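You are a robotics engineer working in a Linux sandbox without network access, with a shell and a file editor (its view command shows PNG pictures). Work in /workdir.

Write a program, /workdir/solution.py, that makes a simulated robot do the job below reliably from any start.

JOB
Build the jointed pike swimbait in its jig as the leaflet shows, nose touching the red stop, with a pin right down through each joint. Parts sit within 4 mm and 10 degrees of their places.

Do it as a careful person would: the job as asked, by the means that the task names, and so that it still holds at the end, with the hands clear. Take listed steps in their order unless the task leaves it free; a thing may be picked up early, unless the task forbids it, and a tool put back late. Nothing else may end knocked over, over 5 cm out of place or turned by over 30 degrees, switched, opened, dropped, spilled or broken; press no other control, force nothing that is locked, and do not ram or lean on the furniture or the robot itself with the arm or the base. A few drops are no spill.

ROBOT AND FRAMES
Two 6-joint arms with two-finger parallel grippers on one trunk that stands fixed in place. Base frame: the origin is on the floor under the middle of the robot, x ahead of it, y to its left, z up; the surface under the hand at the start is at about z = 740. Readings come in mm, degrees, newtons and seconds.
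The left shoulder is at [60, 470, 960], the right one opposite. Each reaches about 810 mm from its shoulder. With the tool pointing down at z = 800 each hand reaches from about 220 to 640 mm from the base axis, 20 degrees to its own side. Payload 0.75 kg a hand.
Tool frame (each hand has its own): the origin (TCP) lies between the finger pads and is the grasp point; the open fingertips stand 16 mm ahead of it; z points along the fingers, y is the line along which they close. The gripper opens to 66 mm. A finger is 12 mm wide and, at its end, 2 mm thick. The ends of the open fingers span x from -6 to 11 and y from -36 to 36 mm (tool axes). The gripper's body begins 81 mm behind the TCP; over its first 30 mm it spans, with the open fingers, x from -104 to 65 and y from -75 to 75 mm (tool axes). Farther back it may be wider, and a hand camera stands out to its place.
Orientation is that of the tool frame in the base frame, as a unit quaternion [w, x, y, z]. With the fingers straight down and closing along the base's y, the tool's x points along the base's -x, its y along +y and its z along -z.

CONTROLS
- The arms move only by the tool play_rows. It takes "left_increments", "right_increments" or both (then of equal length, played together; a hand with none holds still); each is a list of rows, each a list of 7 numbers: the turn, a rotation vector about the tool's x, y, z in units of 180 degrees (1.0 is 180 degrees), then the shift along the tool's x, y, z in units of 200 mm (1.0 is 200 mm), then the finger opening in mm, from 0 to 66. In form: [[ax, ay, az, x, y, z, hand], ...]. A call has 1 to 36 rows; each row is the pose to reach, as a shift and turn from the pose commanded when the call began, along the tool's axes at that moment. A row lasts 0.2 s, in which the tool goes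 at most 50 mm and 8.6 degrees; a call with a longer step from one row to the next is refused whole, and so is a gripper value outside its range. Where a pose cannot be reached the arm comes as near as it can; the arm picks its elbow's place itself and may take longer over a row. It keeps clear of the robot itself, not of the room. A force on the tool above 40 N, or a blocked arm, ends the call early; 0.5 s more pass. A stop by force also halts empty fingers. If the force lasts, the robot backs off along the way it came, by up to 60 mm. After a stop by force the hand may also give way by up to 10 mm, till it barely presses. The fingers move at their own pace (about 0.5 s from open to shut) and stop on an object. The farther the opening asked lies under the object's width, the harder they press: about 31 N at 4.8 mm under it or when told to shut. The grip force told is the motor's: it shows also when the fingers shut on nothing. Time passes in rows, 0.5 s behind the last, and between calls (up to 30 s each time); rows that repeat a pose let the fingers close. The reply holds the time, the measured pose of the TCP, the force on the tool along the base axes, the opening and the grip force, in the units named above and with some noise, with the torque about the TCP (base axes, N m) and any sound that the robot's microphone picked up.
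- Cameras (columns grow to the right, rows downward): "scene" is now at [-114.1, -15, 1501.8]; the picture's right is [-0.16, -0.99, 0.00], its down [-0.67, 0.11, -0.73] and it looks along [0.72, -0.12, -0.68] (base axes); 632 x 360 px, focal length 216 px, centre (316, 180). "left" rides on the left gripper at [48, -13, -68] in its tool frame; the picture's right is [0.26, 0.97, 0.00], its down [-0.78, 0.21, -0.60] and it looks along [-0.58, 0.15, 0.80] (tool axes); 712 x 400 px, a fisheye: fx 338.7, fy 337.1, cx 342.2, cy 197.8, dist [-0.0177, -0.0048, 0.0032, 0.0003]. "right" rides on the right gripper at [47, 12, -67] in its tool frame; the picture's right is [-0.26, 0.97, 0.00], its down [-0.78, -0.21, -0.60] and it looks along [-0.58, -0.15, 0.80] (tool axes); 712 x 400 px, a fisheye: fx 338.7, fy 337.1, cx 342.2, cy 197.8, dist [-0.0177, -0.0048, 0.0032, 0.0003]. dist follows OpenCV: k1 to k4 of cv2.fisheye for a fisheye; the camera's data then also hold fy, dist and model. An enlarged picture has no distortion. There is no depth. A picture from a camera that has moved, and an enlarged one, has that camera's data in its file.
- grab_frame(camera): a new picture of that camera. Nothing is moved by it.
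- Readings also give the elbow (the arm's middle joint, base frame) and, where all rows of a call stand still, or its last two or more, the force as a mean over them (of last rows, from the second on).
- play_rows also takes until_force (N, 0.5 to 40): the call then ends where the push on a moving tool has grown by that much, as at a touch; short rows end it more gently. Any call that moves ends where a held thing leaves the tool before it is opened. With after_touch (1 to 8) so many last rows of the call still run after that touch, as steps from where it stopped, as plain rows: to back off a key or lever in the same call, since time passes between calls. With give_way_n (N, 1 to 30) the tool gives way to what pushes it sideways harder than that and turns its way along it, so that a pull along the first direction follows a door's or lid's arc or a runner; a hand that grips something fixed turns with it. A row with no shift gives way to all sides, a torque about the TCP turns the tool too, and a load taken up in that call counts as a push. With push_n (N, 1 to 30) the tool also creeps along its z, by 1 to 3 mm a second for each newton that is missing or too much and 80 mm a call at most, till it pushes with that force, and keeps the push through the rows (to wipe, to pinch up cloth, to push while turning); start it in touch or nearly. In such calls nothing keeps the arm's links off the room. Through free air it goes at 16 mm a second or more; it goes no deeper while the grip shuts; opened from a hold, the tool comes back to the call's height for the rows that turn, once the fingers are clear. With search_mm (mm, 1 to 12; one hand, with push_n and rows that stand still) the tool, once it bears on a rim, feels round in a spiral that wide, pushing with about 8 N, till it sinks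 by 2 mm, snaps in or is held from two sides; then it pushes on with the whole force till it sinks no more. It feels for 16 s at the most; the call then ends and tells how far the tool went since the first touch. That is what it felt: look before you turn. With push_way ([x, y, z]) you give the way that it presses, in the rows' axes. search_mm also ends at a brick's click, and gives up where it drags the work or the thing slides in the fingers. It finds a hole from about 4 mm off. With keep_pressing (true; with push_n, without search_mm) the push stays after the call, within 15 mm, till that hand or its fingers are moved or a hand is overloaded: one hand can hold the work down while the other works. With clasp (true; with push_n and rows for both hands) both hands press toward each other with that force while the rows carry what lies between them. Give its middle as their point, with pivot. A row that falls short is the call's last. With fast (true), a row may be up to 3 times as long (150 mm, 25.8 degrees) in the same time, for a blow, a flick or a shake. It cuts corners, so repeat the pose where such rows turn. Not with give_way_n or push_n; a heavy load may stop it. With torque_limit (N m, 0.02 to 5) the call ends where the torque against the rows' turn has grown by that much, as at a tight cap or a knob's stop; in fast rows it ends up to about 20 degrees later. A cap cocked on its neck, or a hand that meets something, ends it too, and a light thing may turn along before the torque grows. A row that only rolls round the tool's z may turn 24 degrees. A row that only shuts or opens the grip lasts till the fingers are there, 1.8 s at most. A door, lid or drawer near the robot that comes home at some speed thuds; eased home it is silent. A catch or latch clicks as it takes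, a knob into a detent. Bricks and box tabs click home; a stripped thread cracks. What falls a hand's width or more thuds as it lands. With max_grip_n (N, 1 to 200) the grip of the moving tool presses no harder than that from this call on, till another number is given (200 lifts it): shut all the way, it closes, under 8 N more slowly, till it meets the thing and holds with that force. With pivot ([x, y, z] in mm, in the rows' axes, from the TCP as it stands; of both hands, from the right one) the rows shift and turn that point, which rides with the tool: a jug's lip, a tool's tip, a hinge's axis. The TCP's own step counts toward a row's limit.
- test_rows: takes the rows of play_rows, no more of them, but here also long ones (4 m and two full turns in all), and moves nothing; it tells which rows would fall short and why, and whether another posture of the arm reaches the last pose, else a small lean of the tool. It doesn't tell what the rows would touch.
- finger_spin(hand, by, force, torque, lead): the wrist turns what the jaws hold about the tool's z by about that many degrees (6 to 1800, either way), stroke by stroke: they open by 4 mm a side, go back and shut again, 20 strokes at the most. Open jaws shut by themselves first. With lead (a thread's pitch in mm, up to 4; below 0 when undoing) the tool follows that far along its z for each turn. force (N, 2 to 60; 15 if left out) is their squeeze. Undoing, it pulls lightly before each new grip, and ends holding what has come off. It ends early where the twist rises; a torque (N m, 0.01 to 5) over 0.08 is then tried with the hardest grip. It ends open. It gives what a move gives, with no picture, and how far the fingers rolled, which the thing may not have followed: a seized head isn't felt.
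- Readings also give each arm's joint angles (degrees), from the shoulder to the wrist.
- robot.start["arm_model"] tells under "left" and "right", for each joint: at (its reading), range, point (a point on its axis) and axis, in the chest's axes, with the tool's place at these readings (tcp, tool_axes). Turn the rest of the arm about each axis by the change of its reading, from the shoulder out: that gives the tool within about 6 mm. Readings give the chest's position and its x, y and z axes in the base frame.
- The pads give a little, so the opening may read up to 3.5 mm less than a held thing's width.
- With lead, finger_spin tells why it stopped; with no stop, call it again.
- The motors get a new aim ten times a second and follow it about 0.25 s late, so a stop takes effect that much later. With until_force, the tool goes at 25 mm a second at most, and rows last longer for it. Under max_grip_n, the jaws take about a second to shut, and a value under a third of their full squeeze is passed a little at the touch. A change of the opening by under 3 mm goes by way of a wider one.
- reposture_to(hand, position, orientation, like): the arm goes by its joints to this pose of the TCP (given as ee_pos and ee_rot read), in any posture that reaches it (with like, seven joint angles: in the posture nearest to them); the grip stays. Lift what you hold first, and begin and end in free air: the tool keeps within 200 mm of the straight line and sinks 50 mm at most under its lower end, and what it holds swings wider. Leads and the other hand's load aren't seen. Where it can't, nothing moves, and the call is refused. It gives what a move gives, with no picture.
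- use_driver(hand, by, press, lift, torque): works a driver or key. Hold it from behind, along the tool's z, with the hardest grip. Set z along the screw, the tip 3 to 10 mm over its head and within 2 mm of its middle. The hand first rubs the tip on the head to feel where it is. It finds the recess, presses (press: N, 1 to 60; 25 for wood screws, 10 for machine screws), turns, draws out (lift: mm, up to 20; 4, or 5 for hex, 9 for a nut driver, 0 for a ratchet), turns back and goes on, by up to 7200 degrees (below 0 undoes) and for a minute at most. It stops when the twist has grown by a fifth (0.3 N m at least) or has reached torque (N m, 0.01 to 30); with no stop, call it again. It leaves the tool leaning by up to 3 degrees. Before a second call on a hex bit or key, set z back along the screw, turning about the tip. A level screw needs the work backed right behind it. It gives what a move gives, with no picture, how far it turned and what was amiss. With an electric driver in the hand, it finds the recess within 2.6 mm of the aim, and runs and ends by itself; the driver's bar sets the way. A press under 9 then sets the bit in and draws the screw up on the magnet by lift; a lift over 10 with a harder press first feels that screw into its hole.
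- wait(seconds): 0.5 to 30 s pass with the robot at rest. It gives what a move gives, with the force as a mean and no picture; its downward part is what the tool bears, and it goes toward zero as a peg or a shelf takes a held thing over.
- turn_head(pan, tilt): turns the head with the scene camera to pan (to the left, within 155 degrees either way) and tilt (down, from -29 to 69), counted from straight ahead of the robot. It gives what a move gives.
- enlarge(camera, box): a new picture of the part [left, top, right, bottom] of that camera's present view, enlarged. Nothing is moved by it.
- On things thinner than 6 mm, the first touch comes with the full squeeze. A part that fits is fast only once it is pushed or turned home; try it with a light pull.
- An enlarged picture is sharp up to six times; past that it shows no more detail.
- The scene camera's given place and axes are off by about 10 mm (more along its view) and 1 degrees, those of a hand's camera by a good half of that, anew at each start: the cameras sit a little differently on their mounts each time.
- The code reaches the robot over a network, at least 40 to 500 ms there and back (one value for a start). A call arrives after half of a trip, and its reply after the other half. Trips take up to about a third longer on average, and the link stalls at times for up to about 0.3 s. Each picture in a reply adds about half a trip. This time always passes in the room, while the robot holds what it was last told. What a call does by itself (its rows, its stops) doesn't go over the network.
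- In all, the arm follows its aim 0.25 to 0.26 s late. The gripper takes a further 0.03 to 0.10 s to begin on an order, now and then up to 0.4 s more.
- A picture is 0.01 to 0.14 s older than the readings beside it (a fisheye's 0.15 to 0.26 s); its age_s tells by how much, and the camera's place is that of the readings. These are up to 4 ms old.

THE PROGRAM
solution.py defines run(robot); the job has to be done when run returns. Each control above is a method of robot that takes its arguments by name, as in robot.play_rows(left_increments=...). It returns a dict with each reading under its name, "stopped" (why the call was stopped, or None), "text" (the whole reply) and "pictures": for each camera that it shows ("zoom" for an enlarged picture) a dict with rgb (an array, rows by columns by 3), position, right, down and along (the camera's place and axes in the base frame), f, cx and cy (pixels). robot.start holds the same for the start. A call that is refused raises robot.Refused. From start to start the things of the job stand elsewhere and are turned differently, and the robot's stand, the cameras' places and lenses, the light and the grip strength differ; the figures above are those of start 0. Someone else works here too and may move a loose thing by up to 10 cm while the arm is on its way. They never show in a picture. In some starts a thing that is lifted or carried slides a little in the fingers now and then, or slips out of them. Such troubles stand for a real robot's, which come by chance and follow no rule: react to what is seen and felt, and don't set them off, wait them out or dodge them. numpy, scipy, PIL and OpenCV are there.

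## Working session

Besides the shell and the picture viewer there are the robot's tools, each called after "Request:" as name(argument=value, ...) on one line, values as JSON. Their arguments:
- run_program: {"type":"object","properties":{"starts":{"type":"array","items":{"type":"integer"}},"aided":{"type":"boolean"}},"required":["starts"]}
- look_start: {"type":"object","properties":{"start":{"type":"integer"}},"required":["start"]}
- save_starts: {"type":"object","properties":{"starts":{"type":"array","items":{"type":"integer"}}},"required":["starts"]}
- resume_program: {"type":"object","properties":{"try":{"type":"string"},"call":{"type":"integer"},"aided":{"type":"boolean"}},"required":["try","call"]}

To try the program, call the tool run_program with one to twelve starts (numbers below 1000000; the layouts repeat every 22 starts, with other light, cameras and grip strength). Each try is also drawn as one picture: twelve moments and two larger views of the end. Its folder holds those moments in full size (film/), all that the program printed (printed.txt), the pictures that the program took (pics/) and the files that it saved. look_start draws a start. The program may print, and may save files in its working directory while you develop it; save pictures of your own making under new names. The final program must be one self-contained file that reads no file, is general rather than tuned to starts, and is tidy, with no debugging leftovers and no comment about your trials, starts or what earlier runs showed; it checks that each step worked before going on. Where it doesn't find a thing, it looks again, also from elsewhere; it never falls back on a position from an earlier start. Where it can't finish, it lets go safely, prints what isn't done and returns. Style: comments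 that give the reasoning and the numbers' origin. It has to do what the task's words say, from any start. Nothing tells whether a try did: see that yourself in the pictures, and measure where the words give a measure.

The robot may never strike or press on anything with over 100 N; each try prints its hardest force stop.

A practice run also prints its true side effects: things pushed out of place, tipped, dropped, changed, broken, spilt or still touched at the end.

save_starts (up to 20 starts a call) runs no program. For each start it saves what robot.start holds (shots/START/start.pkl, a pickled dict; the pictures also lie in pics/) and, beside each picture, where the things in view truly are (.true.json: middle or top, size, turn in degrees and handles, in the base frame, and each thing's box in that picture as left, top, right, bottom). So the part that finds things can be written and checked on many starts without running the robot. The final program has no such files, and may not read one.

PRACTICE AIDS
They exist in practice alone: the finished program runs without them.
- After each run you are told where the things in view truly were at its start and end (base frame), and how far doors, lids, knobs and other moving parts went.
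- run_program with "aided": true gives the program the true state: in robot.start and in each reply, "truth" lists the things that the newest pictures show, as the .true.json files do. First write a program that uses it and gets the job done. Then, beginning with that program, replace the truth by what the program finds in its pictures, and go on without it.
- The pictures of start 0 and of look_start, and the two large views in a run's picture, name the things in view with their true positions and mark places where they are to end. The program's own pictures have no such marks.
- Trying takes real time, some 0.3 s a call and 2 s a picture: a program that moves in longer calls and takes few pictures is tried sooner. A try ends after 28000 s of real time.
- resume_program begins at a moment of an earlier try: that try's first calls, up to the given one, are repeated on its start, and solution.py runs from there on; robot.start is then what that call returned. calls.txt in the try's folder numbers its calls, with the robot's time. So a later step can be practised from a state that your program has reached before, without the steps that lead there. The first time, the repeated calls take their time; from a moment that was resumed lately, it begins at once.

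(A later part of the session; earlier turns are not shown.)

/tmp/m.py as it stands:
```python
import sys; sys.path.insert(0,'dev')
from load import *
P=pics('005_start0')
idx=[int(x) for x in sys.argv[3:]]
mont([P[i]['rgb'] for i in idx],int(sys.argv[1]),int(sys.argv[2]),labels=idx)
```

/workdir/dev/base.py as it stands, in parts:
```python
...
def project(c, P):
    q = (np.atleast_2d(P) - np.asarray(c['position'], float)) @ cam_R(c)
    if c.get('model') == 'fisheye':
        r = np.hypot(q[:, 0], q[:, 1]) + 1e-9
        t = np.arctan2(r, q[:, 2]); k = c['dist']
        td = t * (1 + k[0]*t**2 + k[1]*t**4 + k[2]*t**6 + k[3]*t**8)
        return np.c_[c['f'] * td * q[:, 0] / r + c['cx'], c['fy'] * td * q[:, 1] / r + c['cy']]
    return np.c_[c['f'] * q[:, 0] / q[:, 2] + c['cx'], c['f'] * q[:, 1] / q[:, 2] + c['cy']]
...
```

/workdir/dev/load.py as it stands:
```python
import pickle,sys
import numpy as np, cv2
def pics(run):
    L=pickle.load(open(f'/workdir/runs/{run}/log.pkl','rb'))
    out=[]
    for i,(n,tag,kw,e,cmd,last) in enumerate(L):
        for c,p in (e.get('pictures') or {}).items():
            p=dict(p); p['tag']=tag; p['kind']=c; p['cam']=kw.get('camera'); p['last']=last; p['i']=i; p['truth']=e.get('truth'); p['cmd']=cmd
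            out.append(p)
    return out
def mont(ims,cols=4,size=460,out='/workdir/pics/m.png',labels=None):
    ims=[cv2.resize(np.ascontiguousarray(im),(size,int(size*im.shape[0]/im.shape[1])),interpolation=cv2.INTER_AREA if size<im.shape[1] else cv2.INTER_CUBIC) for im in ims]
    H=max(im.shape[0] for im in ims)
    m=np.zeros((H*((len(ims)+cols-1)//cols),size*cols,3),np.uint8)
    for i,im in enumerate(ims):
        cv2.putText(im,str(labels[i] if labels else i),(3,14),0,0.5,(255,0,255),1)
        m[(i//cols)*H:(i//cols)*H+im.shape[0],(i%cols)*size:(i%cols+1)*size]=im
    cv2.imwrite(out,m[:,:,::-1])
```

View /workdir/pics/m.png

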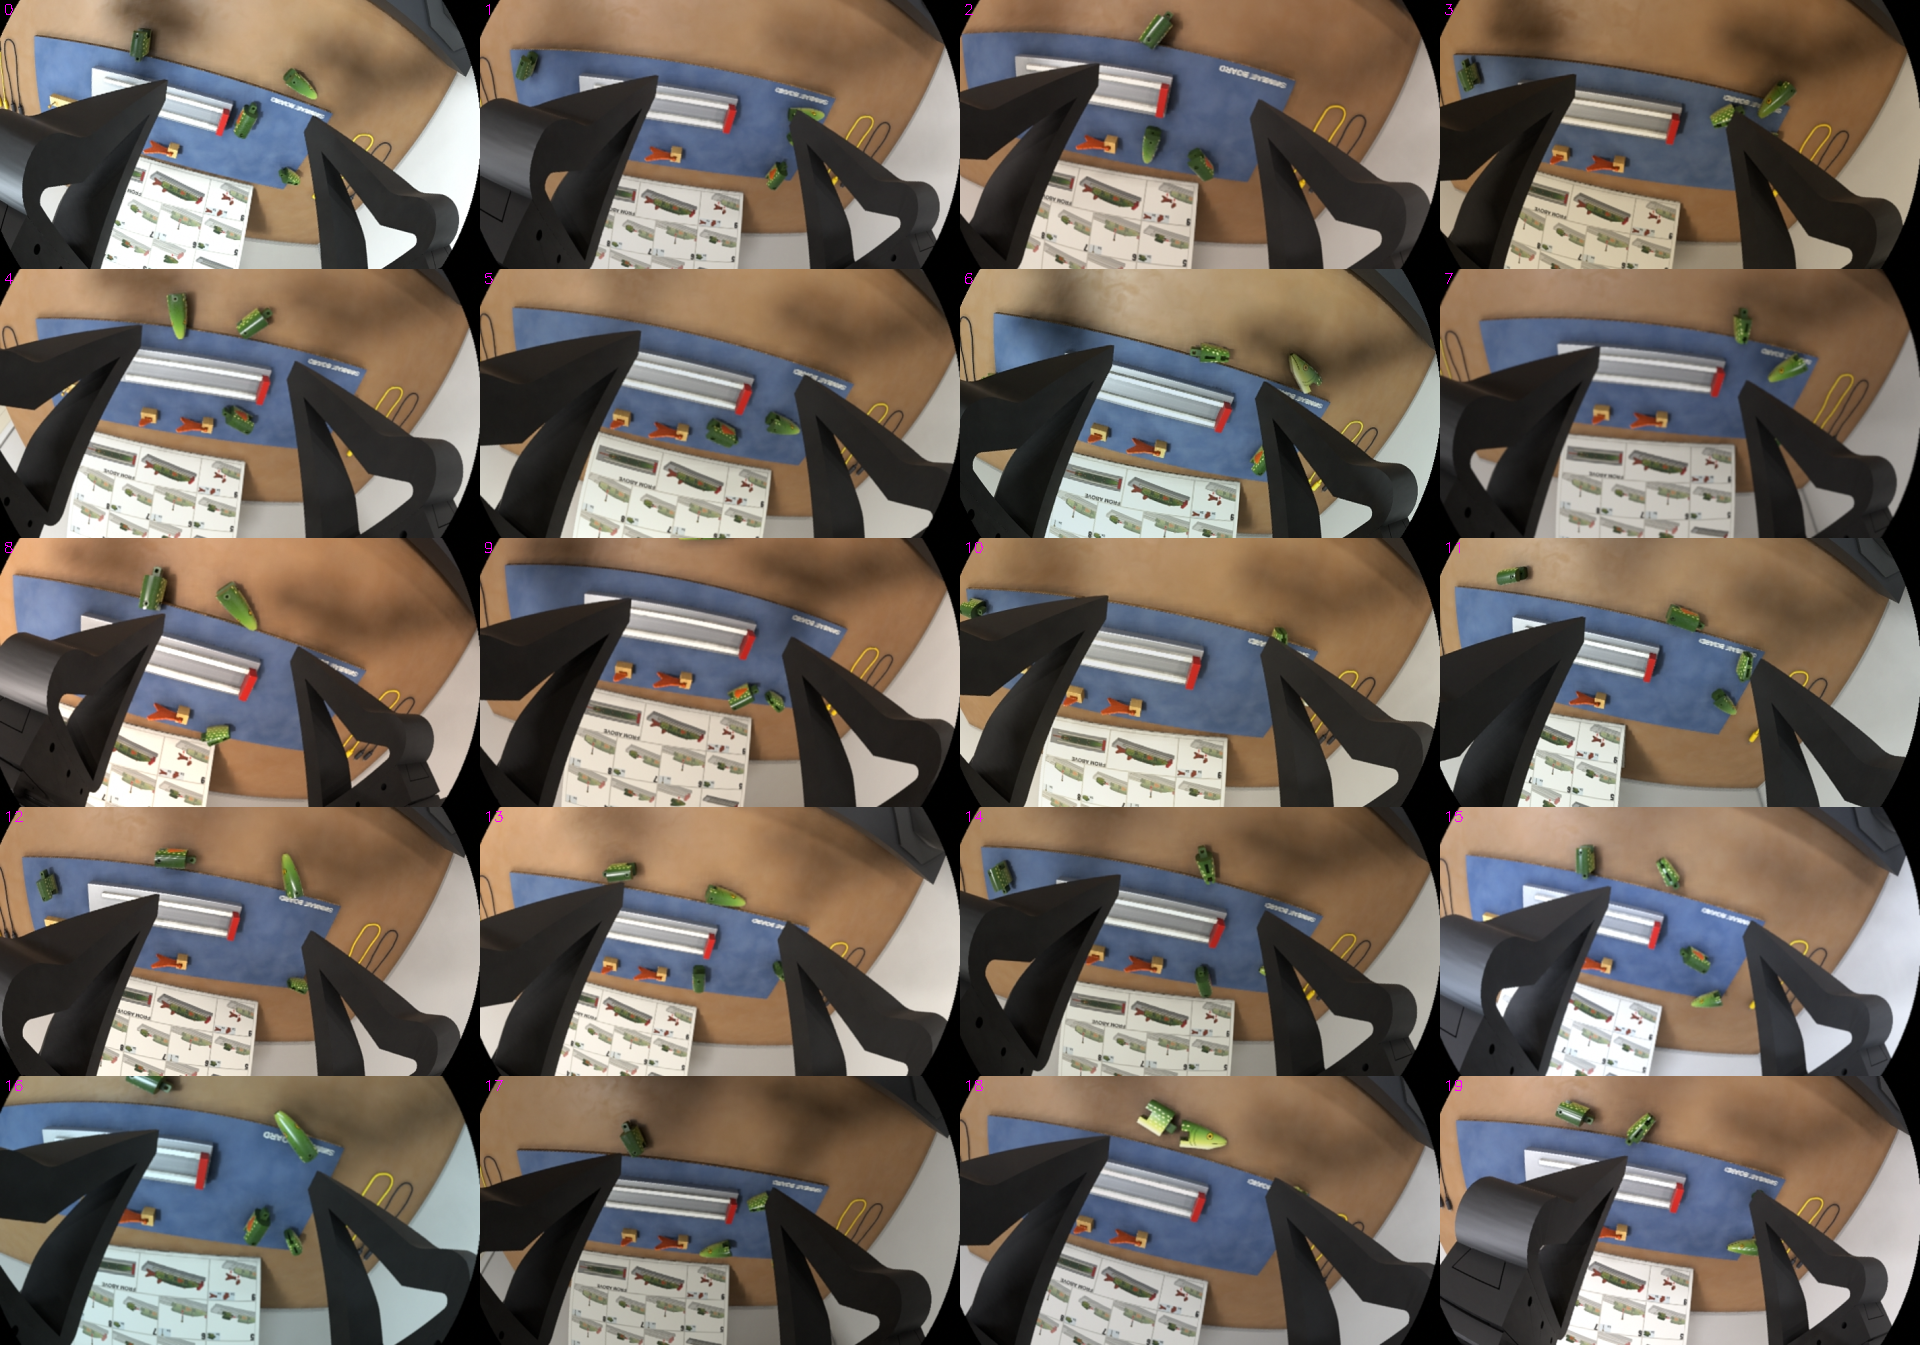

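```bash
mkdir -p /workdir/src && cd /workdir && cat > src/a_geometry.py <<'E'
import itertools

import cv2
import numpy as np
from scipy.spatial import ConvexHull
from scipy.spatial.transform import Rotation

# ---------------------------------------------------------------------------------------------
# Poses are 4 x 4 matrices; lengths are mm, angles degrees unless they are rotation vectors.
# ---------------------------------------------------------------------------------------------

X, Y, Z = np.eye(3)


def pose(place=(0, 0, 0), axes=np.eye(3)):
    result = np.eye(4)
    result[:3, :3], result[:3, 3] = axes, place
    return result


def spin(vector):
    return Rotation.from_rotvec(vector).as_matrix()


def turn(axis, degrees):
    """The rotation about a unit axis, as a 3 x 3 matrix."""
    x, y, z = axis
    cross = np.array([[0, -z, y], [z, 0, -x], [-y, x, 0]])
    angle = np.radians(degrees)
    return np.eye(3) + np.sin(angle) * cross + (1 - np.cos(angle)) * cross @ cross


def rotation_vector(matrix):
    return Rotation.from_matrix(matrix[:3, :3]).as_rotvec()


def angle_between(a, b):
    cosine = (np.sum(a[:3, :3] * b[:3, :3]) - 1) / 2
    return np.degrees(np.arccos(np.clip(cosine, -1, 1)))


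def inverse(frame):
    return pose(-frame[:3, :3].T @ frame[:3, 3], frame[:3, :3].T)


def carry(frame, points):
    return np.asarray(points, float) @ frame[:3, :3].T + frame[:3, 3]


def shifted(frame, offset):
    return pose(frame[:3, 3] + offset, frame[:3, :3])


def turned_about(frame, rotation, centre):
    return pose(centre + rotation @ (frame[:3, 3] - centre), rotation @ frame[:3, :3])


def blend(a, b, share):
    axes = a[:3, :3] @ spin(share * rotation_vector(a[:3, :3].T @ b[:3, :3]))
    return pose(a[:3, 3] + share * (b[:3, 3] - a[:3, 3]), axes)


def norm(vectors):
    return np.linalg.norm(vectors, axis=-1)


def unit(vectors):
    vectors = np.asarray(vectors, float)
    return vectors / (norm(vectors)[..., None] + 1e-12)

E
cat > src/b_shape.py <<'E'

# ---------------------------------------------------------------------------------------------
# Shapes: convex solids less convex cuts. A shape tells which of its edges a camera sees.
# ---------------------------------------------------------------------------------------------


def planes_of(points):
    """The faces of the points' hull as rows [normal, offset]; inside, every row gives < 0."""
    planes = ConvexHull(np.reshape(points, (-1, 3))).equations
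    return planes[np.unique(planes.round(4) + 0.0, axis=0, return_index=True)[1]]


def span(planes, starts, ends):
    """The shares of the way from start to end at which each line enters and leaves a solid."""
    first = starts @ planes[:, :3].T + planes[:, 3]
    fall = first - (ends @ planes[:, :3].T + planes[:, 3])
    share = first / np.where(np.abs(fall) < 1e-9, 1e-9, fall)
    inward = fall > -1e-9
    return np.where(inward, share, 0).max(1), np.where(inward, 1, share).min(1)


def circle(u, v, radius, corners=24):
    angles = np.linspace(0, 2 * np.pi, corners, endpoint=False)
    return np.c_[u + radius * np.cos(angles), v + radius * np.sin(angles)]


def rectangle(u0, u1, v0, v1):
    return np.array([[u0, v0], [u1, v0], [u1, v1], [u0, v1]], float)


def ring(outline, axis, level):
    """A flat outline, given in the two other coordinates, set at a level of an axis (0 to 2)."""
    return np.insert(np.asarray(outline, float), axis, level, axis=1)


class Shape:
    SKIN = 0.25  # mm by which solids shrink in the test of sight, so that an edge can't hide itself

    def __init__(self, spacing=1.0):
        self.spacing = spacing
        self.solids, self.cuts, self.skins, self.corners = [], [], [], []
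        self.edges = np.zeros((0, 6))

    def dots(self, line, closed):
        """Evenly spaced points on a polyline, each with the line's direction there."""
        line = np.vstack([line, line[:1]]) if closed else np.asarray(line, float)
        run = np.r_[0, np.cumsum(norm(np.diff(line, axis=0)))]
        count = max(1, int(round(run[-1] / self.spacing)))
        at = (np.arange(count) + 0.5) * run[-1] / count
        piece = np.searchsorted(run, at) - 1
        along = unit(line[piece + 1] - line[piece])
        return np.c_[line[piece] + along * (at - run[piece])[:, None], along]

    def add_edge(self, line, closed=False):
        self.edges = np.vstack([self.edges, self.dots(line, closed)])

    def add_solid(self, points):
        self.solids.append(planes_of(points))
        self.corners.append(np.reshape(points, (-1, 3)))

    def block(self, near, far):
        """A convex solid with sharp edges between two rings."""
        self.add_solid([near, far])
        self.add_edge(near, True)
        self.add_edge(far, True)
        for a, b in zip(near, far):
            self.add_edge([a, b])

    def prism(self, outline, axis, low, high):
        self.block(ring(outline, axis, low), ring(outline, axis, high))

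    def box(self, x0, x1, y0, y1, z0, z1):
        self.prism(rectangle(x0, x1, y0, y1), 2, z0, z1)

    def loft(self, rings, rims=(0, -1)):
        """A convex solid with a smooth skin over some rings; those in rims are sharp edges."""
        rings = np.asarray(rings, float)
        self.add_solid(rings)
        for index in rims:
            self.add_edge(rings[index], True)
        for a, b in zip(rings[:-1], rings[1:]):
            count = max(1, int(round(norm(b - a).mean() / self.spacing)))
            points = a + (b - a) * ((np.arange(count) + 0.5) / count)[:, None, None]
            normals = unit(np.cross(np.roll(points, -1, 1) - np.roll(points, 1, 1), b - a))
            self.skins.append(np.concatenate([points, normals], 2))

    def cut(self, outline, axis, low, high):
        """Takes a prism out of the solids given so far."""
        near, far = ring(outline, axis, low), ring(outline, axis, high)
        self.cuts.append(planes_of([near, far]))
        self.add_edge(near, True)
        self.add_edge(far, True)
        if len(outline) < 12:
            for a, b in zip(near, far):
                self.add_edge([a, b])
        # Where the prism's wall comes out through a solid's skin there is a rim.
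        dots, depth = self.dots(near, True), far[0] - near[0]
        for solid in self.solids:
            starts = [dots[:, :3] + step * dots[:, 3:] for step in (-0.05, 0.05)]
            (enter0, leave0), (enter1, leave1) = (span(solid, s, s + depth) for s in starts)
            for share0, share1 in ((enter0, enter1), (leave0, leave1)):
                a, b = starts[0] + share0[:, None] * depth, starts[1] + share1[:, None] * depth
                hit = (enter0 < leave0) & (enter1 < leave1) & (share0 > 0) & (share0 < 1)
                self.edges = np.vstack([self.edges, np.c_[(a + b) / 2, unit(b - a)][hit]])

    @staticmethod
    def depth_in(pieces, points):
        """How deep each point lies in any of the convex pieces; outside it is negative."""
        depth = np.full(points.shape[:-1], -np.inf)
        for planes in pieces:
            depth = np.maximum(depth, -(points @ planes[:, :3].T + planes[:, 3]).max(-1))
        return depth

    def holds(self, points):
        return (self.depth_in(self.solids, points) > -1e-3) & (self.depth_in(self.cuts, points) < 0)

    def done(self):
        """Drops the seams: round a true edge, the part fills neither all, half nor none of a circle."""
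        along = self.edges[:, 3:]
        first = unit(np.cross(along, [0.31, 0.57, 0.76]))
        round_it = circle(0, 0, 0.35, 20)
        probes = (self.edges[:, None, :3] + round_it[:, :1] * first[:, None]
                  + round_it[:, 1:] * np.cross(along, first)[:, None])
        filled = self.holds(probes).sum(1)
        self.edges = self.edges[(filled > 1) & (filled < 19) & (abs(filled - 10) > 1)]
        self.corners = np.vstack(self.corners)
        self.low, self.high = self.corners.min(0), self.corners.max(0)
        self.centre = (self.low + self.high) / 2
        self.radius = norm(self.corners - self.centre).max()
        return self

    def hides(self, points, eye):
        """Whether the shape lies between each point and the eye."""
        hidden = np.zeros(len(points), bool)
        sight = eye - points
        nearest = np.clip(np.sum((self.centre - points) * sight, 1) / np.sum(sight ** 2, 1), 0, 1)
        close = norm(points + nearest[:, None] * sight - self.centre) < self.radius
        points, margin = points[close], np.array([0, 0, 0, self.SKIN])
        gaps = [span(cut - margin, points, eye[None]) for cut in self.cuts]
        for solid in self.solids:
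            enter, leave = span(solid + margin, points, eye[None])
            for share in [enter] + [end for _, end in gaps]:
                blocked = (share >= enter) & (share < leave)
                for begin, end in gaps:
                    blocked &= (share < begin) | (share >= end)
                hidden[close] |= blocked
        return hidden

    def outline(self, eye):
        """Points on edges and on the skins' horizons, each with the way across it as seen from the eye."""
        points, sight = [self.edges[:, :3]], unit(self.edges[:, :3] - eye)
        across = [np.cross(sight, self.edges[:, 3:])]
        for skin in self.skins:
            facing = np.sum((skin[..., :3] - eye) * skin[..., 3:], -1)
            following = np.roll(facing, -1, 1)
            flips = facing * following < 0
            share = (facing[flips] / (facing[flips] - following[flips]))[:, None]
            horizon = skin[flips] * (1 - share) + np.roll(skin, -1, 1)[flips] * share
            horizon = horizon[self.depth_in(self.cuts, horizon[:, :3]) < 0]
            points.append(horizon[:, :3])
            across.append(horizon[:, 3:])
        points, across = np.vstack(points), np.vstack(across)
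        # An edge that points at the eye has no direction in the picture.
        clear = norm(across) > 0.25
        points, across = points[clear], unit(across[clear])
        seen = ~self.hides(points, eye)
        return points[seen], across[seen]

E
python3 /tmp/m.py 2 712 0 1 3 5
```

```text
(no output)
```

View /workdir/pics/m.png

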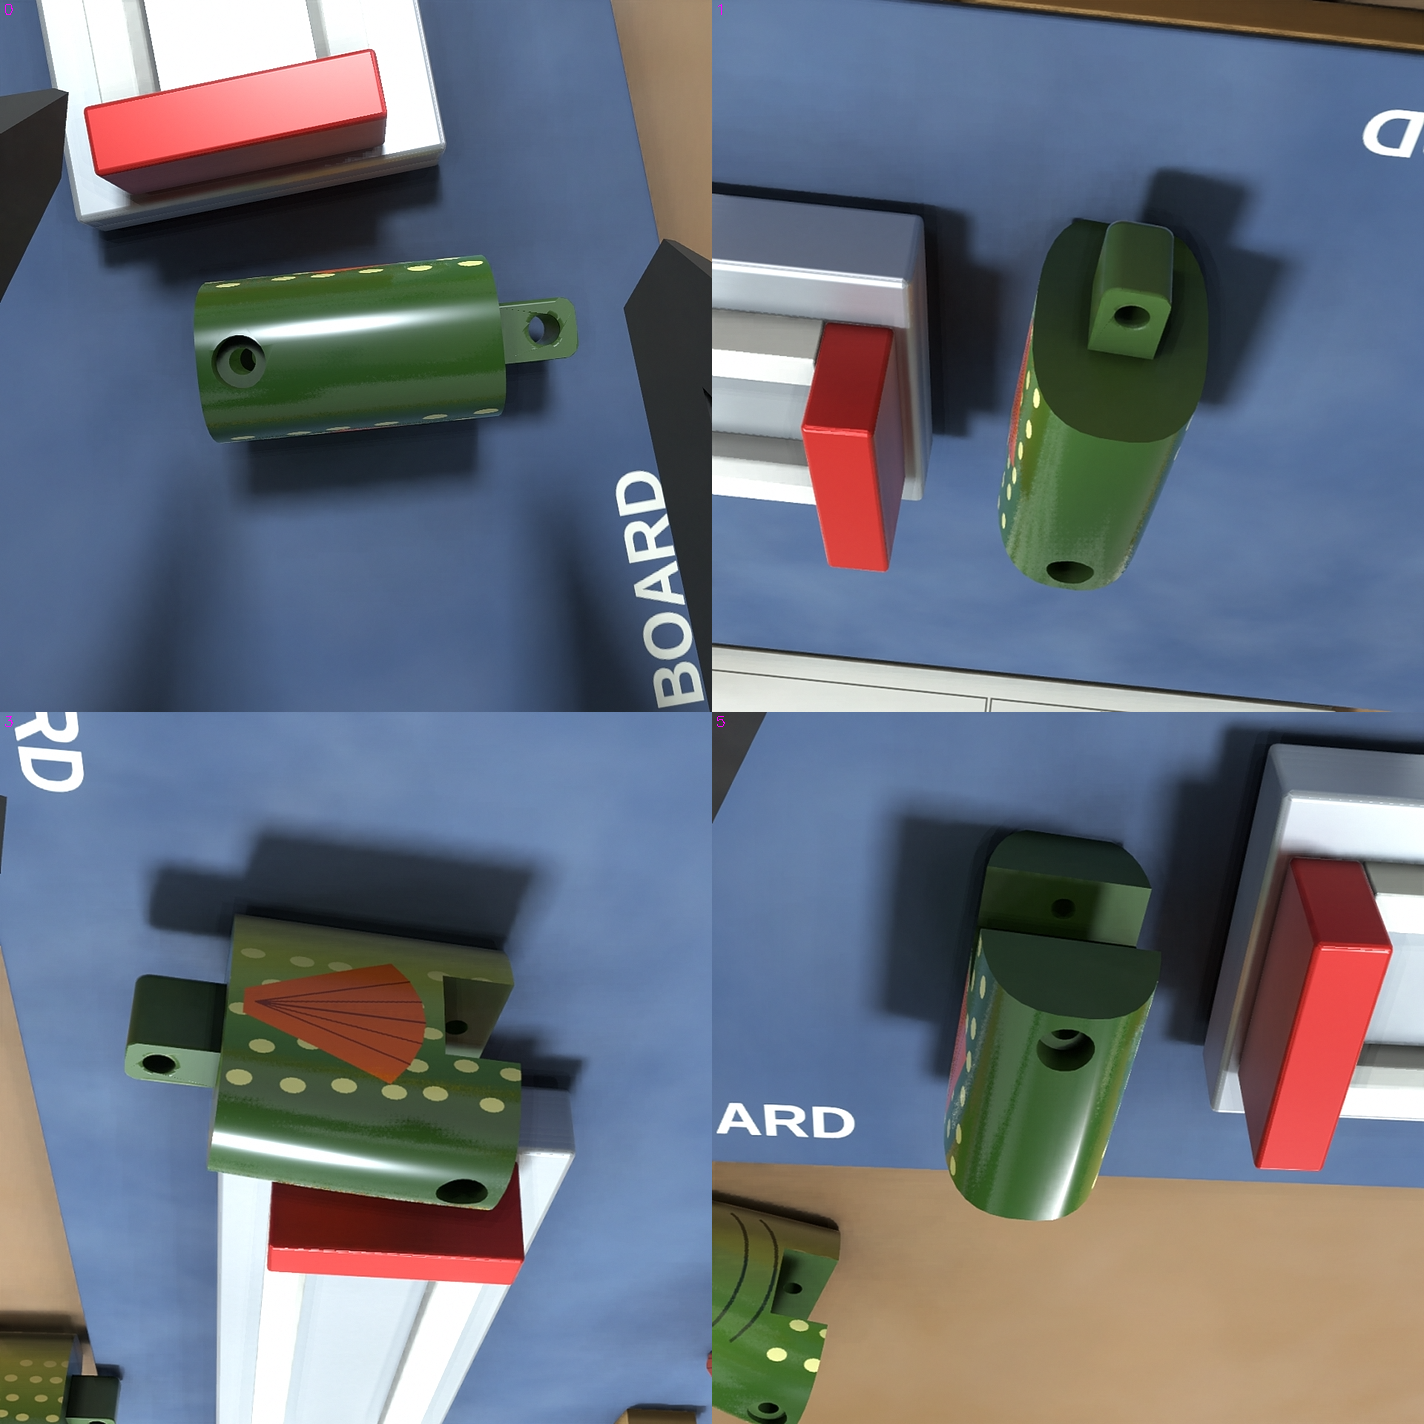

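```bash
cd /workdir && cat > src/d_vision.py <<'E'

# ---------------------------------------------------------------------------------------------
# Vision: things and cameras are moved till the shapes' outlines lie on the pictures' edges.
# ---------------------------------------------------------------------------------------------


def slack(place, angle):
    """How far a pose may be off: mm along and degrees about the room's axes, one number or three each."""
    return np.r_[np.ones(3) * place, np.radians(np.ones(3) * angle)]


class Thing:
    def __init__(self, shape, frame, name=''):
        self.shape, self.pose, self.name = shape, frame, name

    @property
    def centre(self):
        return carry(self.pose, self.shape.centre)

    def hides(self, points, eye):
        back = inverse(self.pose)
        return self.shape.hides(carry(back, points), carry(back, eye))


class View:
    """A picture with its lens. The pose's axes are the picture's right, down and along."""

    def __init__(self, picture):
        self.rgb = np.asarray(picture['rgb'], np.uint8)
        self.size = np.array(self.rgb.shape[1::-1])
        self.focal = np.array([picture['f'], picture.get('fy') or picture['f']], float)
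        self.middle = np.array([picture['cx'], picture['cy']], float) - 0.5
        self.bend = picture['dist'] if picture.get('model') == 'fisheye' else None
        axes = np.array([picture['right'], picture['down'], picture['along']], float).T
        self.pose = pose(picture['position'], Rotation.from_matrix(axes).as_matrix())
        self.riders = []  # (shape, pose in the camera's frame) of what is fixed to the camera
        # In logarithms a shadow changes the brightness alone, and a colour cast shifts all alike.
        red, green, blue = np.log(self.rgb.astype(np.float32) + 10).transpose(2, 0, 1)
        self.pyramid = [np.dstack([0.25 * (red + green + blue), green - red, (red + green) / 2 - blue])]

    @property
    def centre(self):
        return self.pose[:3, 3]

    def pixels(self, points):
        local = (points - self.centre) @ self.pose[:3, :3]
        if self.bend is None:
            return self.focal * local[..., :2] / np.maximum(local[..., 2:], 1e-3) + self.middle
        off_axis = norm(local[..., :2])[..., None] + 1e-9
        angle = np.arctan2(off_axis, local[..., 2:])
        angle = angle * (1 + sum(k * angle ** (2 * i + 2) for i, k in enumerate(self.bend)))
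        return self.focal * angle * local[..., :2] / off_axis + self.middle

    def rays(self, pixels):
        flat = (np.asarray(pixels, float) - self.middle) / self.focal
        if self.bend is None:
            local = unit(np.concatenate([flat, np.ones_like(flat[..., :1])], -1))
        else:
            angle = bent = norm(flat)[..., None]
            for _ in range(5):
                angle = bent / (1 + sum(k * angle ** (2 * i + 2) for i, k in enumerate(self.bend)))
            local = np.concatenate([unit(flat) * np.sin(angle), np.cos(angle)], -1)
        return local @ self.pose[:3, :3].T

    def on_level(self, pixels, height):
        rays = self.rays(pixels)
        return self.centre + rays * (height - self.centre[2]) / rays[..., 2:]

    def shows(self, points, border=3):
        pixels = self.pixels(points)
        return np.all((pixels > border) & (pixels < self.size - 1 - border), -1)

    def level(self, index):
        while len(self.pyramid) <= index:
            self.pyramid.append(cv2.pyrDown(self.pyramid[-1]))
        return self.pyramid[index]

    def outline(self, thing, others=()):
        """The thing's outline as far as this picture shows it: points and the ways across them."""
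        points, across = thing.shape.outline(carry(inverse(thing.pose), self.centre))
        points, across = carry(thing.pose, points), across @ thing.pose[:3, :3].T
        seen = self.shows(points)
        for other in [*others, *(Thing(shape, self.pose @ at) for shape, at in self.riders)]:
            if other is not thing and seen.any():
                seen[seen] = ~other.hides(points[seen], self.centre)
        return points[seen], across[seen]

    def edges_near(self, points, across, index, count=8):
        """Looks across an outline in a picture halved index times. Gives the mm in a pixel at each
        point, and for each pixel up to count away where an edge peaks and how sure it is (0 to 1)."""
        middle = self.pixels(points)
        way = self.pixels(points + 0.1 * across) - middle
        pixel_mm = 0.1 * 2 ** index / norm(way)
        steps = np.arange(-count - 2, count + 3)
        line = middle[:, None] / 2 ** index + steps[:, None] * unit(way)[:, None]
        beside = unit(way)[:, None, ::-1] * [1, -1]
        colours = sum(cv2.remap(self.level(index), np.float32(line + k * beside), None, cv2.INTER_LINEAR,
                                borderMode=cv2.BORDER_REPLICATE) for k in (-1, 0, 1)) / 3
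        change = norm(colours[:, 2:] - colours[:, :-2])
        before, here, after = change[:, :-2], change[:, 1:-1], change[:, 2:]
        peak = (here >= before) & (here > after)
        offsets = steps[2:-2] + peak * 0.5 * (after - before) / (2 * here - before - after + 1e-9)
        # A step of 0.1 in the logarithm is a faint edge; grain stays well below that.
        return pixel_mm, offsets, peak * here ** 2 / (here ** 2 + 0.1 ** 2)

    def pixel_mm(self, point):
        return norm(point - self.centre) / self.focal[0]

    def match(self, thing, others=(), within=0.35):
        """The share of the thing's visible outline that has an edge within so many mm, and its length."""
        points, across = self.outline(thing, others)
        if len(points) < 5:
            return 0.0, 0.0
        index = max(0, int(np.log2(within / self.pixel_mm(points.mean(0)) / 1.5)))
        pixel_mm, offsets, sure = self.edges_near(points, across, index, 5)
        width = np.maximum(within / pixel_mm, 0.8)[:, None]
        return (sure * np.exp(-0.5 * (offsets / width) ** 2)).max(1).mean(), len(points) * thing.shape.spacing


def fit(views, things, free, reach, obstacles=()):
    """Moves the things and views that are keys of free, each held near its first pose by its slack,
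    so that the things' outlines lie on the edges of all views. reach is the first error in mm."""
    slots = {item: slice(6 * i, 6 * i + 6) for i, item in enumerate(free)}
    stiffness = np.concatenate([1 / np.square(give) for give in free.values()])
    moved = np.zeros(len(stiffness))
    finest = min(view.pixel_mm(things[0].centre) for view in views)
    rounds = max(0, int(np.ceil(np.log2(reach / 4 / finest))))
    for halvings in [rounds, *range(rounds, -1, -1), 0]:
        rows, offsets, sure = [], [], []
        for view, thing in itertools.product(views, things):
            points, across = view.outline(thing, [*things, *obstacles])
            if len(points) < 5:
                continue
            index = max(0, int(round(np.log2(finest * 2 ** halvings / view.pixel_mm(points.mean(0))))))
            pixel_mm, offset, certainty = view.edges_near(points, across, index)
            row = np.zeros((len(points), len(moved)))
            for item, sign in ((thing, 1), (view, -1)):
                if item in slots:
                    row[:, slots[item]] = sign * np.c_[across, np.cross(points - item.centre, across)]
            rows.append(row / pixel_mm[:, None])
            offsets.append(offset)
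            sure.append(certainty)
        if not rows:
            return
        rows, offsets, sure = np.vstack(rows), np.vstack(offsets), np.vstack(sure)
        step = np.zeros(len(moved))
        # Each point is drawn to the edges near it; the range narrows as the outline settles.
        for width in np.geomspace(3.5, 1.2, 10):
            pull = sure * np.exp(-0.5 * ((offsets - (rows @ step)[:, None]) / width) ** 2)
            total = pull.sum(1)
            aim = (pull * offsets).sum(1) / (total + 1e-9)
            weighted = rows.T * (total / (total + 0.3) / (2 * width) ** 2)
            step = np.linalg.solve(weighted @ rows + np.diag(stiffness), weighted @ aim - stiffness * moved)
        moved += step
        for item, slot in slots.items():
            item.pose = shifted(turned_about(item.pose, spin(step[slot][3:]), item.centre), step[slot][:3])


def edge_field(view, index):
    """The picture's edges as two channels, cos and sin of twice their angle, so that either sign counts."""
    picture = view.level(index)
    dx, dy = (cv2.Sobel(picture, cv2.CV_32F, *order, scale=0.25) for order in ((1, 0), (0, 1)))
    xx, yy, xy = (dx * dx).sum(2), (dy * dy).sum(2), (dx * dy).sum(2)
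    return cv2.GaussianBlur(np.dstack([xx - yy, 2 * xy]) / (xx + yy + 0.15 ** 2)[..., None], (0, 0), 0.8)


def slide(view, things, reach, obstacles=(), rolls=(0,), scales=(1,)):
    """Slides, rolls and scales the things' outline over the picture, up to reach mm. Gives the
    motion in the room, as a pose, that takes them to the best place, and its score."""
    points, across = map(np.vstack, zip(*(view.outline(t, [*things, *obstacles]) for t in things)))
    if len(points) < 5:
        return np.eye(4), 0.0
    centre = points.mean(0)
    grain = max(0.5, norm(points - centre).mean() / 30)
    index = max(0, int(round(np.log2(grain / view.pixel_mm(centre)))))
    margin = int(reach / view.pixel_mm(centre) / 2 ** index) + 1
    field, sight = edge_field(view, index), unit(centre - view.centre)
    best = (-np.inf, None, None)
    for roll, scale in itertools.product(rolls, scales):
        motion = shifted(turned_about(np.eye(4), turn(sight, roll), centre), (centre - view.centre) * (1 / scale - 1))
        pixels = view.pixels(carry(motion, points))
        u, v = unit(view.pixels(carry(motion, points + 0.1 * across)) - pixels).T
        cells = np.round(pixels / 2 ** index).astype(int)
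        low, high = cells.min(0), cells.max(0) + 1
        stamp = np.zeros((*(high - low)[::-1], 2), np.float32)
        np.add.at(stamp, tuple((cells - low).T[::-1]), np.c_[u * u - v * v, 2 * u * v])
        window = cv2.warpAffine(field, np.c_[np.eye(2), margin - low], tuple(int(n) for n in high - low + 2 * margin))
        _, score, _, at = cv2.minMaxLoc(cv2.matchTemplate(window, stamp, cv2.TM_CCORR))
        if score > best[0]:
            best = (score, motion, (np.array(at) - margin) * 2 ** index)
    score, motion, offset = best
    swing = spin(np.cross(sight, view.rays(view.pixels(centre) + offset)))
    return turned_about(motion, swing, view.centre), score / len(points)

E
cat > dev/shapes_p.py <<'E'
# parametric shapes for the offline fit
def oval(half, top, bottom, power=2.4, floor=0.0, n=48):
    a = np.linspace(0, 2*np.pi, n, endpoint=False)
    c, s = np.cos(a), np.sin(a)
    y = half*np.sign(c)*abs(c)**(2/power); z = (top+bottom)/2 + (top-bottom)/2*np.sign(s)*abs(s)**(2/power)
    return np.c_[y, np.maximum(z, floor)]
def segment(p, kind):
    s = Shape()
    st = []
    k = 0
    while f'a{k}' in p:
        st.append(ring(oval(p[f'a{k}'], p[f't{k}'], p[f'b{k}'], p['n']), 0, p[f'x{k}'])); k += 1
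    s.loft(st); end = p[f'x{k-1}']
    if kind != 'head':
        w, t, r = p['tw'], p['tx'], p['tr']
        s.prism([[p['x0']+1, -w], [p['x0']+1, w], [t+r, w], [t, w-r], [t, r-w], [t+r, -w]], 2, p['tz0'], p['tz1'])
        s.cut(circle(p['hx'], 0, p['hr']), 2, p['tz0']-1, p['tz1']+1)
    if kind != 'tail':
        s.cut(rectangle(p['fx'], end+1, p['fz0'], p['fz1']), 1, -20, 20)
        s.cut(circle(p['cx'], 0, p['cr']), 2, p['cz'], 50)
        s.cut(circle(p['cx'], 0, p['br']), 2, 3, p['cz']+1)
    else:
        s.cut(rectangle(p['dx0'], p['dx1'], -p['dw'], p['dw']), 2, p['dz'], 50)
        s.cut(rectangle(p['sx0'], p['sx1'], -p['sw'], p['sw']), 2, p['sz'], 50)
        s.cut(rectangle(p['sx1']-1, end+1, -p['lw'], p['lw']), 2, p['sz'], 50)
    return s.done()
def jig(p):
    # x along the fish from the stop's face, z from the plate's top
    s = Shape(2.5)
    s.box(p['x0'], p['x1'], -p['w'], p['w'], -p['h'], 0)
    s.box(p['sx0'], 0, -p['sw'], p['sw'], -1, p['sh'])
    for k in (-1, 1):
        s.prism([[k*p['ri'], -1], [k*p['ro'], -1], [k*p['ro'], p['rh']], [k*p['rc'], p['rh']], [k*p['ri'], p['rz']]], 0, -1, p['rx'])
    return s.done()
E
cat > dev/lib.py <<'E'
import sys, pickle, json, time, os
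sys.path.insert(0, '/workdir/dev')
from load import pics, mont
import glob
for f in sorted(glob.glob('/workdir/src/[a-d]_*.py')):
    exec(compile(open(f).read(), f, 'exec'))
exec(open('/workdir/dev/shapes_p.py').read())
np.set_printoptions(precision=2, suppress=True, linewidth=200)
def overlay(view, things, obstacles=(), crop=None, scale=1, margin=25):
    pts = [view.pixels(view.outline(t, [*things, *obstacles])[0]) for t in things]
    im = view.rgb
    lo = np.zeros(2, int)
    if crop:
        a = np.vstack(pts if crop is True else pts[:crop])
        if len(a) > 3:
            c = (a.min(0)+a.max(0))/2; r = (a.max(0)-a.min(0)).max()/2+margin
            lo = (c-r).astype(int); n = int(2*r)
            im = cv2.warpAffine(im, np.c_[np.eye(2), -lo], (n, n)); scale = 712/n
    im = cv2.resize(im, None, fx=scale, fy=scale, interpolation=cv2.INTER_CUBIC)
    for k, p in enumerate(pts):
        for u, v in (p-lo+0.5)*scale-0.5:
            cv2.circle(im, (int(u*8), int(v*8)), 10, [(255, 0, 255), (0, 255, 255), (255, 255, 0), (255, 0, 0), (0, 255, 0), (255,128,0)][k % 6], -1, cv2.LINE_AA, 3)
    return im
def fingers_simple(view, pic, h):
    from scipy.spatial.transform import Rotation as Rot
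    q = pic['last'][h+'_ee_rot']; T = pose(pic['last'][h+'_ee_pos'], Rot.from_quat([q[1], q[2], q[3], q[0]]).as_matrix())
    return T
def fit_shape(build, p, keys, views, things_of, free_of, rounds=3, prior=1.0, index=1, width=1.5, verbose=True):
    """views: list; things_of(view)-> thing whose shape is replaced; alternates with linearised joint solve"""
    from scipy.spatial import cKDTree
    p0 = dict(p)
    for it in range(rounds):
        shape = build(p)
        shapes = []
        for k in keys:
            q = dict(p); q[k] += 0.1; shapes.append(build(q))
        N = len(keys); H = np.zeros((N, N)); g = np.zeros(N); tot = 0; n = 0
        for v in views:
            t, obst = things_of(v); t.shape = shape
            fit([v], [t], free_of(v), 0.6, obst)
            pts, ac = v.outline(t, obst)
            mm, off, sure = v.edges_near(pts, ac, index)
            pull = sure*np.exp(-0.5*(off/width)**2); total = pull.sum(1); aim = (pull*off).sum(1)/(total+1e-9)*mm
            w = total/(total+0.3)/(mm*2)**2
            J = np.zeros((len(pts), N)); sight = unit(pts-v.centre); along = np.cross(sight, ac)
            for j, s2 in enumerate(shapes):
                p2, a2 = s2.outline(carry(inverse(t.pose), v.centre)); p2 = carry(t.pose, p2); a2 = a2 @ t.pose[:3, :3].T
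                d, i = cKDTree(p2).query(pts, k=4)
                cs = abs((a2[i]*ac[:, None]).sum(-1))
                b = np.argmin(d+5*(1-cs), 1); r = np.arange(len(pts)); i = i[r, b]; d = d[r, b]
                m = a2[i]*np.sign((a2[i]*ac).sum(1))[:, None]+ac
                dd = ((p2[i]-pts)*unit(m)).sum(1)/0.1
                J[:, j] = np.where((d < 0.8*shape.spacing+0.3) & (abs(dd) < 3), dd, 0)
            A = np.c_[ac, np.cross(pts-t.centre, ac)]
            Haa = (A.T*w) @ A + np.diag(1/slack(20, 5)**2); Haj = (A.T*w) @ J
            K = np.linalg.solve(Haa, Haj)
            H += (J.T*w) @ J - Haj.T @ K; g += (J.T*w) @ aim - K.T @ ((A.T*w) @ aim)
            tot += v.match(t, obst)[0]; n += 1
        cur = np.array([p[k]-p0[k] for k in keys])
        Hs = H+np.eye(N)/prior**2
        d = np.linalg.solve(Hs, g-cur/prior**2)
        d = np.clip(d*1.3, -1, 1)
        for k, x in zip(keys, d): p[k] += x
        if verbose: print('round', it, 'match %.3f' % (tot/n), 'step %.2f' % abs(d).max(), flush=True)
    sd = np.sqrt(np.diag(np.linalg.inv(Hs)))
    print({k: (round(float(p[k]), 2), round(float(s), 2)) for k, s in zip(keys, sd)})
    return p
def load_params():
    return json.load(open('/workdir/dev/params.json')) if os.path.exists('/workdir/dev/params.json') else {}
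def save_params(name, p):
    a = load_params(); a[name] = {k: round(float(v), 3) for k, v in p.items()}; json.dump(a, open('/workdir/dev/params.json', 'w'), indent=0)
E
cat > dev/f1.py <<'E'
exec(open('/workdir/dev/lib.py').read())
P = pics('005_start0')
p = dict(x0=14,a0=13.5,t0=43,b0=-2,x1=38,a1=14,t1=45,b1=-2,x2=62,a2=14,t2=45,b2=-2,n=2.4,tw=5.5,tx=0,tr=1.2,tz0=13,tz1=28,hx=6,hr=2.8,fx=48,fz0=12,fz1=29,cx=55,cr=4.5,cz=39,br=2.2)
t0=time.time(); sh = segment(p,'chest'); print(time.time()-t0, len(sh.edges), [len(s) for s in sh.solids])
R=turn(Z,-5); T = pose(np.array([467,223,751])-R@[31,0,0], R)
ims=[]; V=[]
for i in range(9):
    v = View(P[i]); t = Thing(sh, T.copy())
    t0=time.time(); m, sc = slide(v,[t],25,rolls=(-6,-3,0,3,6),scales=(0.93,1,1.07)); t1=time.time()
    t.pose = m@t.pose
    fit([v],[t],{t:slack(10,4)},3); t2=time.time()
    print(i, round(sc,2), np.round(v.match(t),2), t.centre, np.degrees(rotation_vector(t.pose@inverse(T))), round(t1-t0,2), round(t2-t1,2))
    ims.append(overlay(v,[t],crop=True)); v.t=t; V.append(v)
mont(ims,3,600)
E
python3 dev/f1.py
```

```text
0.07687735557556152 590 [129, 8]
0 0.56 [  0.75 289.  ] [459.03 224.53 766.05] [ 1.24  2.61 -4.96] 0.05 0.02
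1 0.57 [  0.68 460.  ] [470.95 227.57 775.18] [ 3.81  2.49 -2.94] 0.04 0.03
2 0.47 [  0.66 454.  ] [466.29 223.82 769.33] [ 3.87  2.15 -5.65] 0.05 0.03
3 0.46 [  0.59 412.  ] [459.75 218.6  768.09] [ 3.36 -0.34 -4.78] 0.02 0.03
4 0.48 [  0.71 410.  ] [462.61 223.18 769.55] [ 4.38  0.16 -3.7 ] 0.03 0.03
5 0.6 [  0.7 365. ] [464.86 227.81 775.23] [ 1.83 -0.39 -2.49] 0.05 0.02
6 0.48 [  0.69 373.  ] [462.73 230.52 773.69] [ 0.56  0.66 -3.84] 0.02 0.02
7 0.3 [  0.52 369.  ] [468.22 237.08 780.24] [15.12  1.76  1.13] 0.02 0.02
8 0.5 [  0.61 442.  ] [470.61 228.05 774.61] [ 1.27  2.28 -1.81] 0.04 0.03
```

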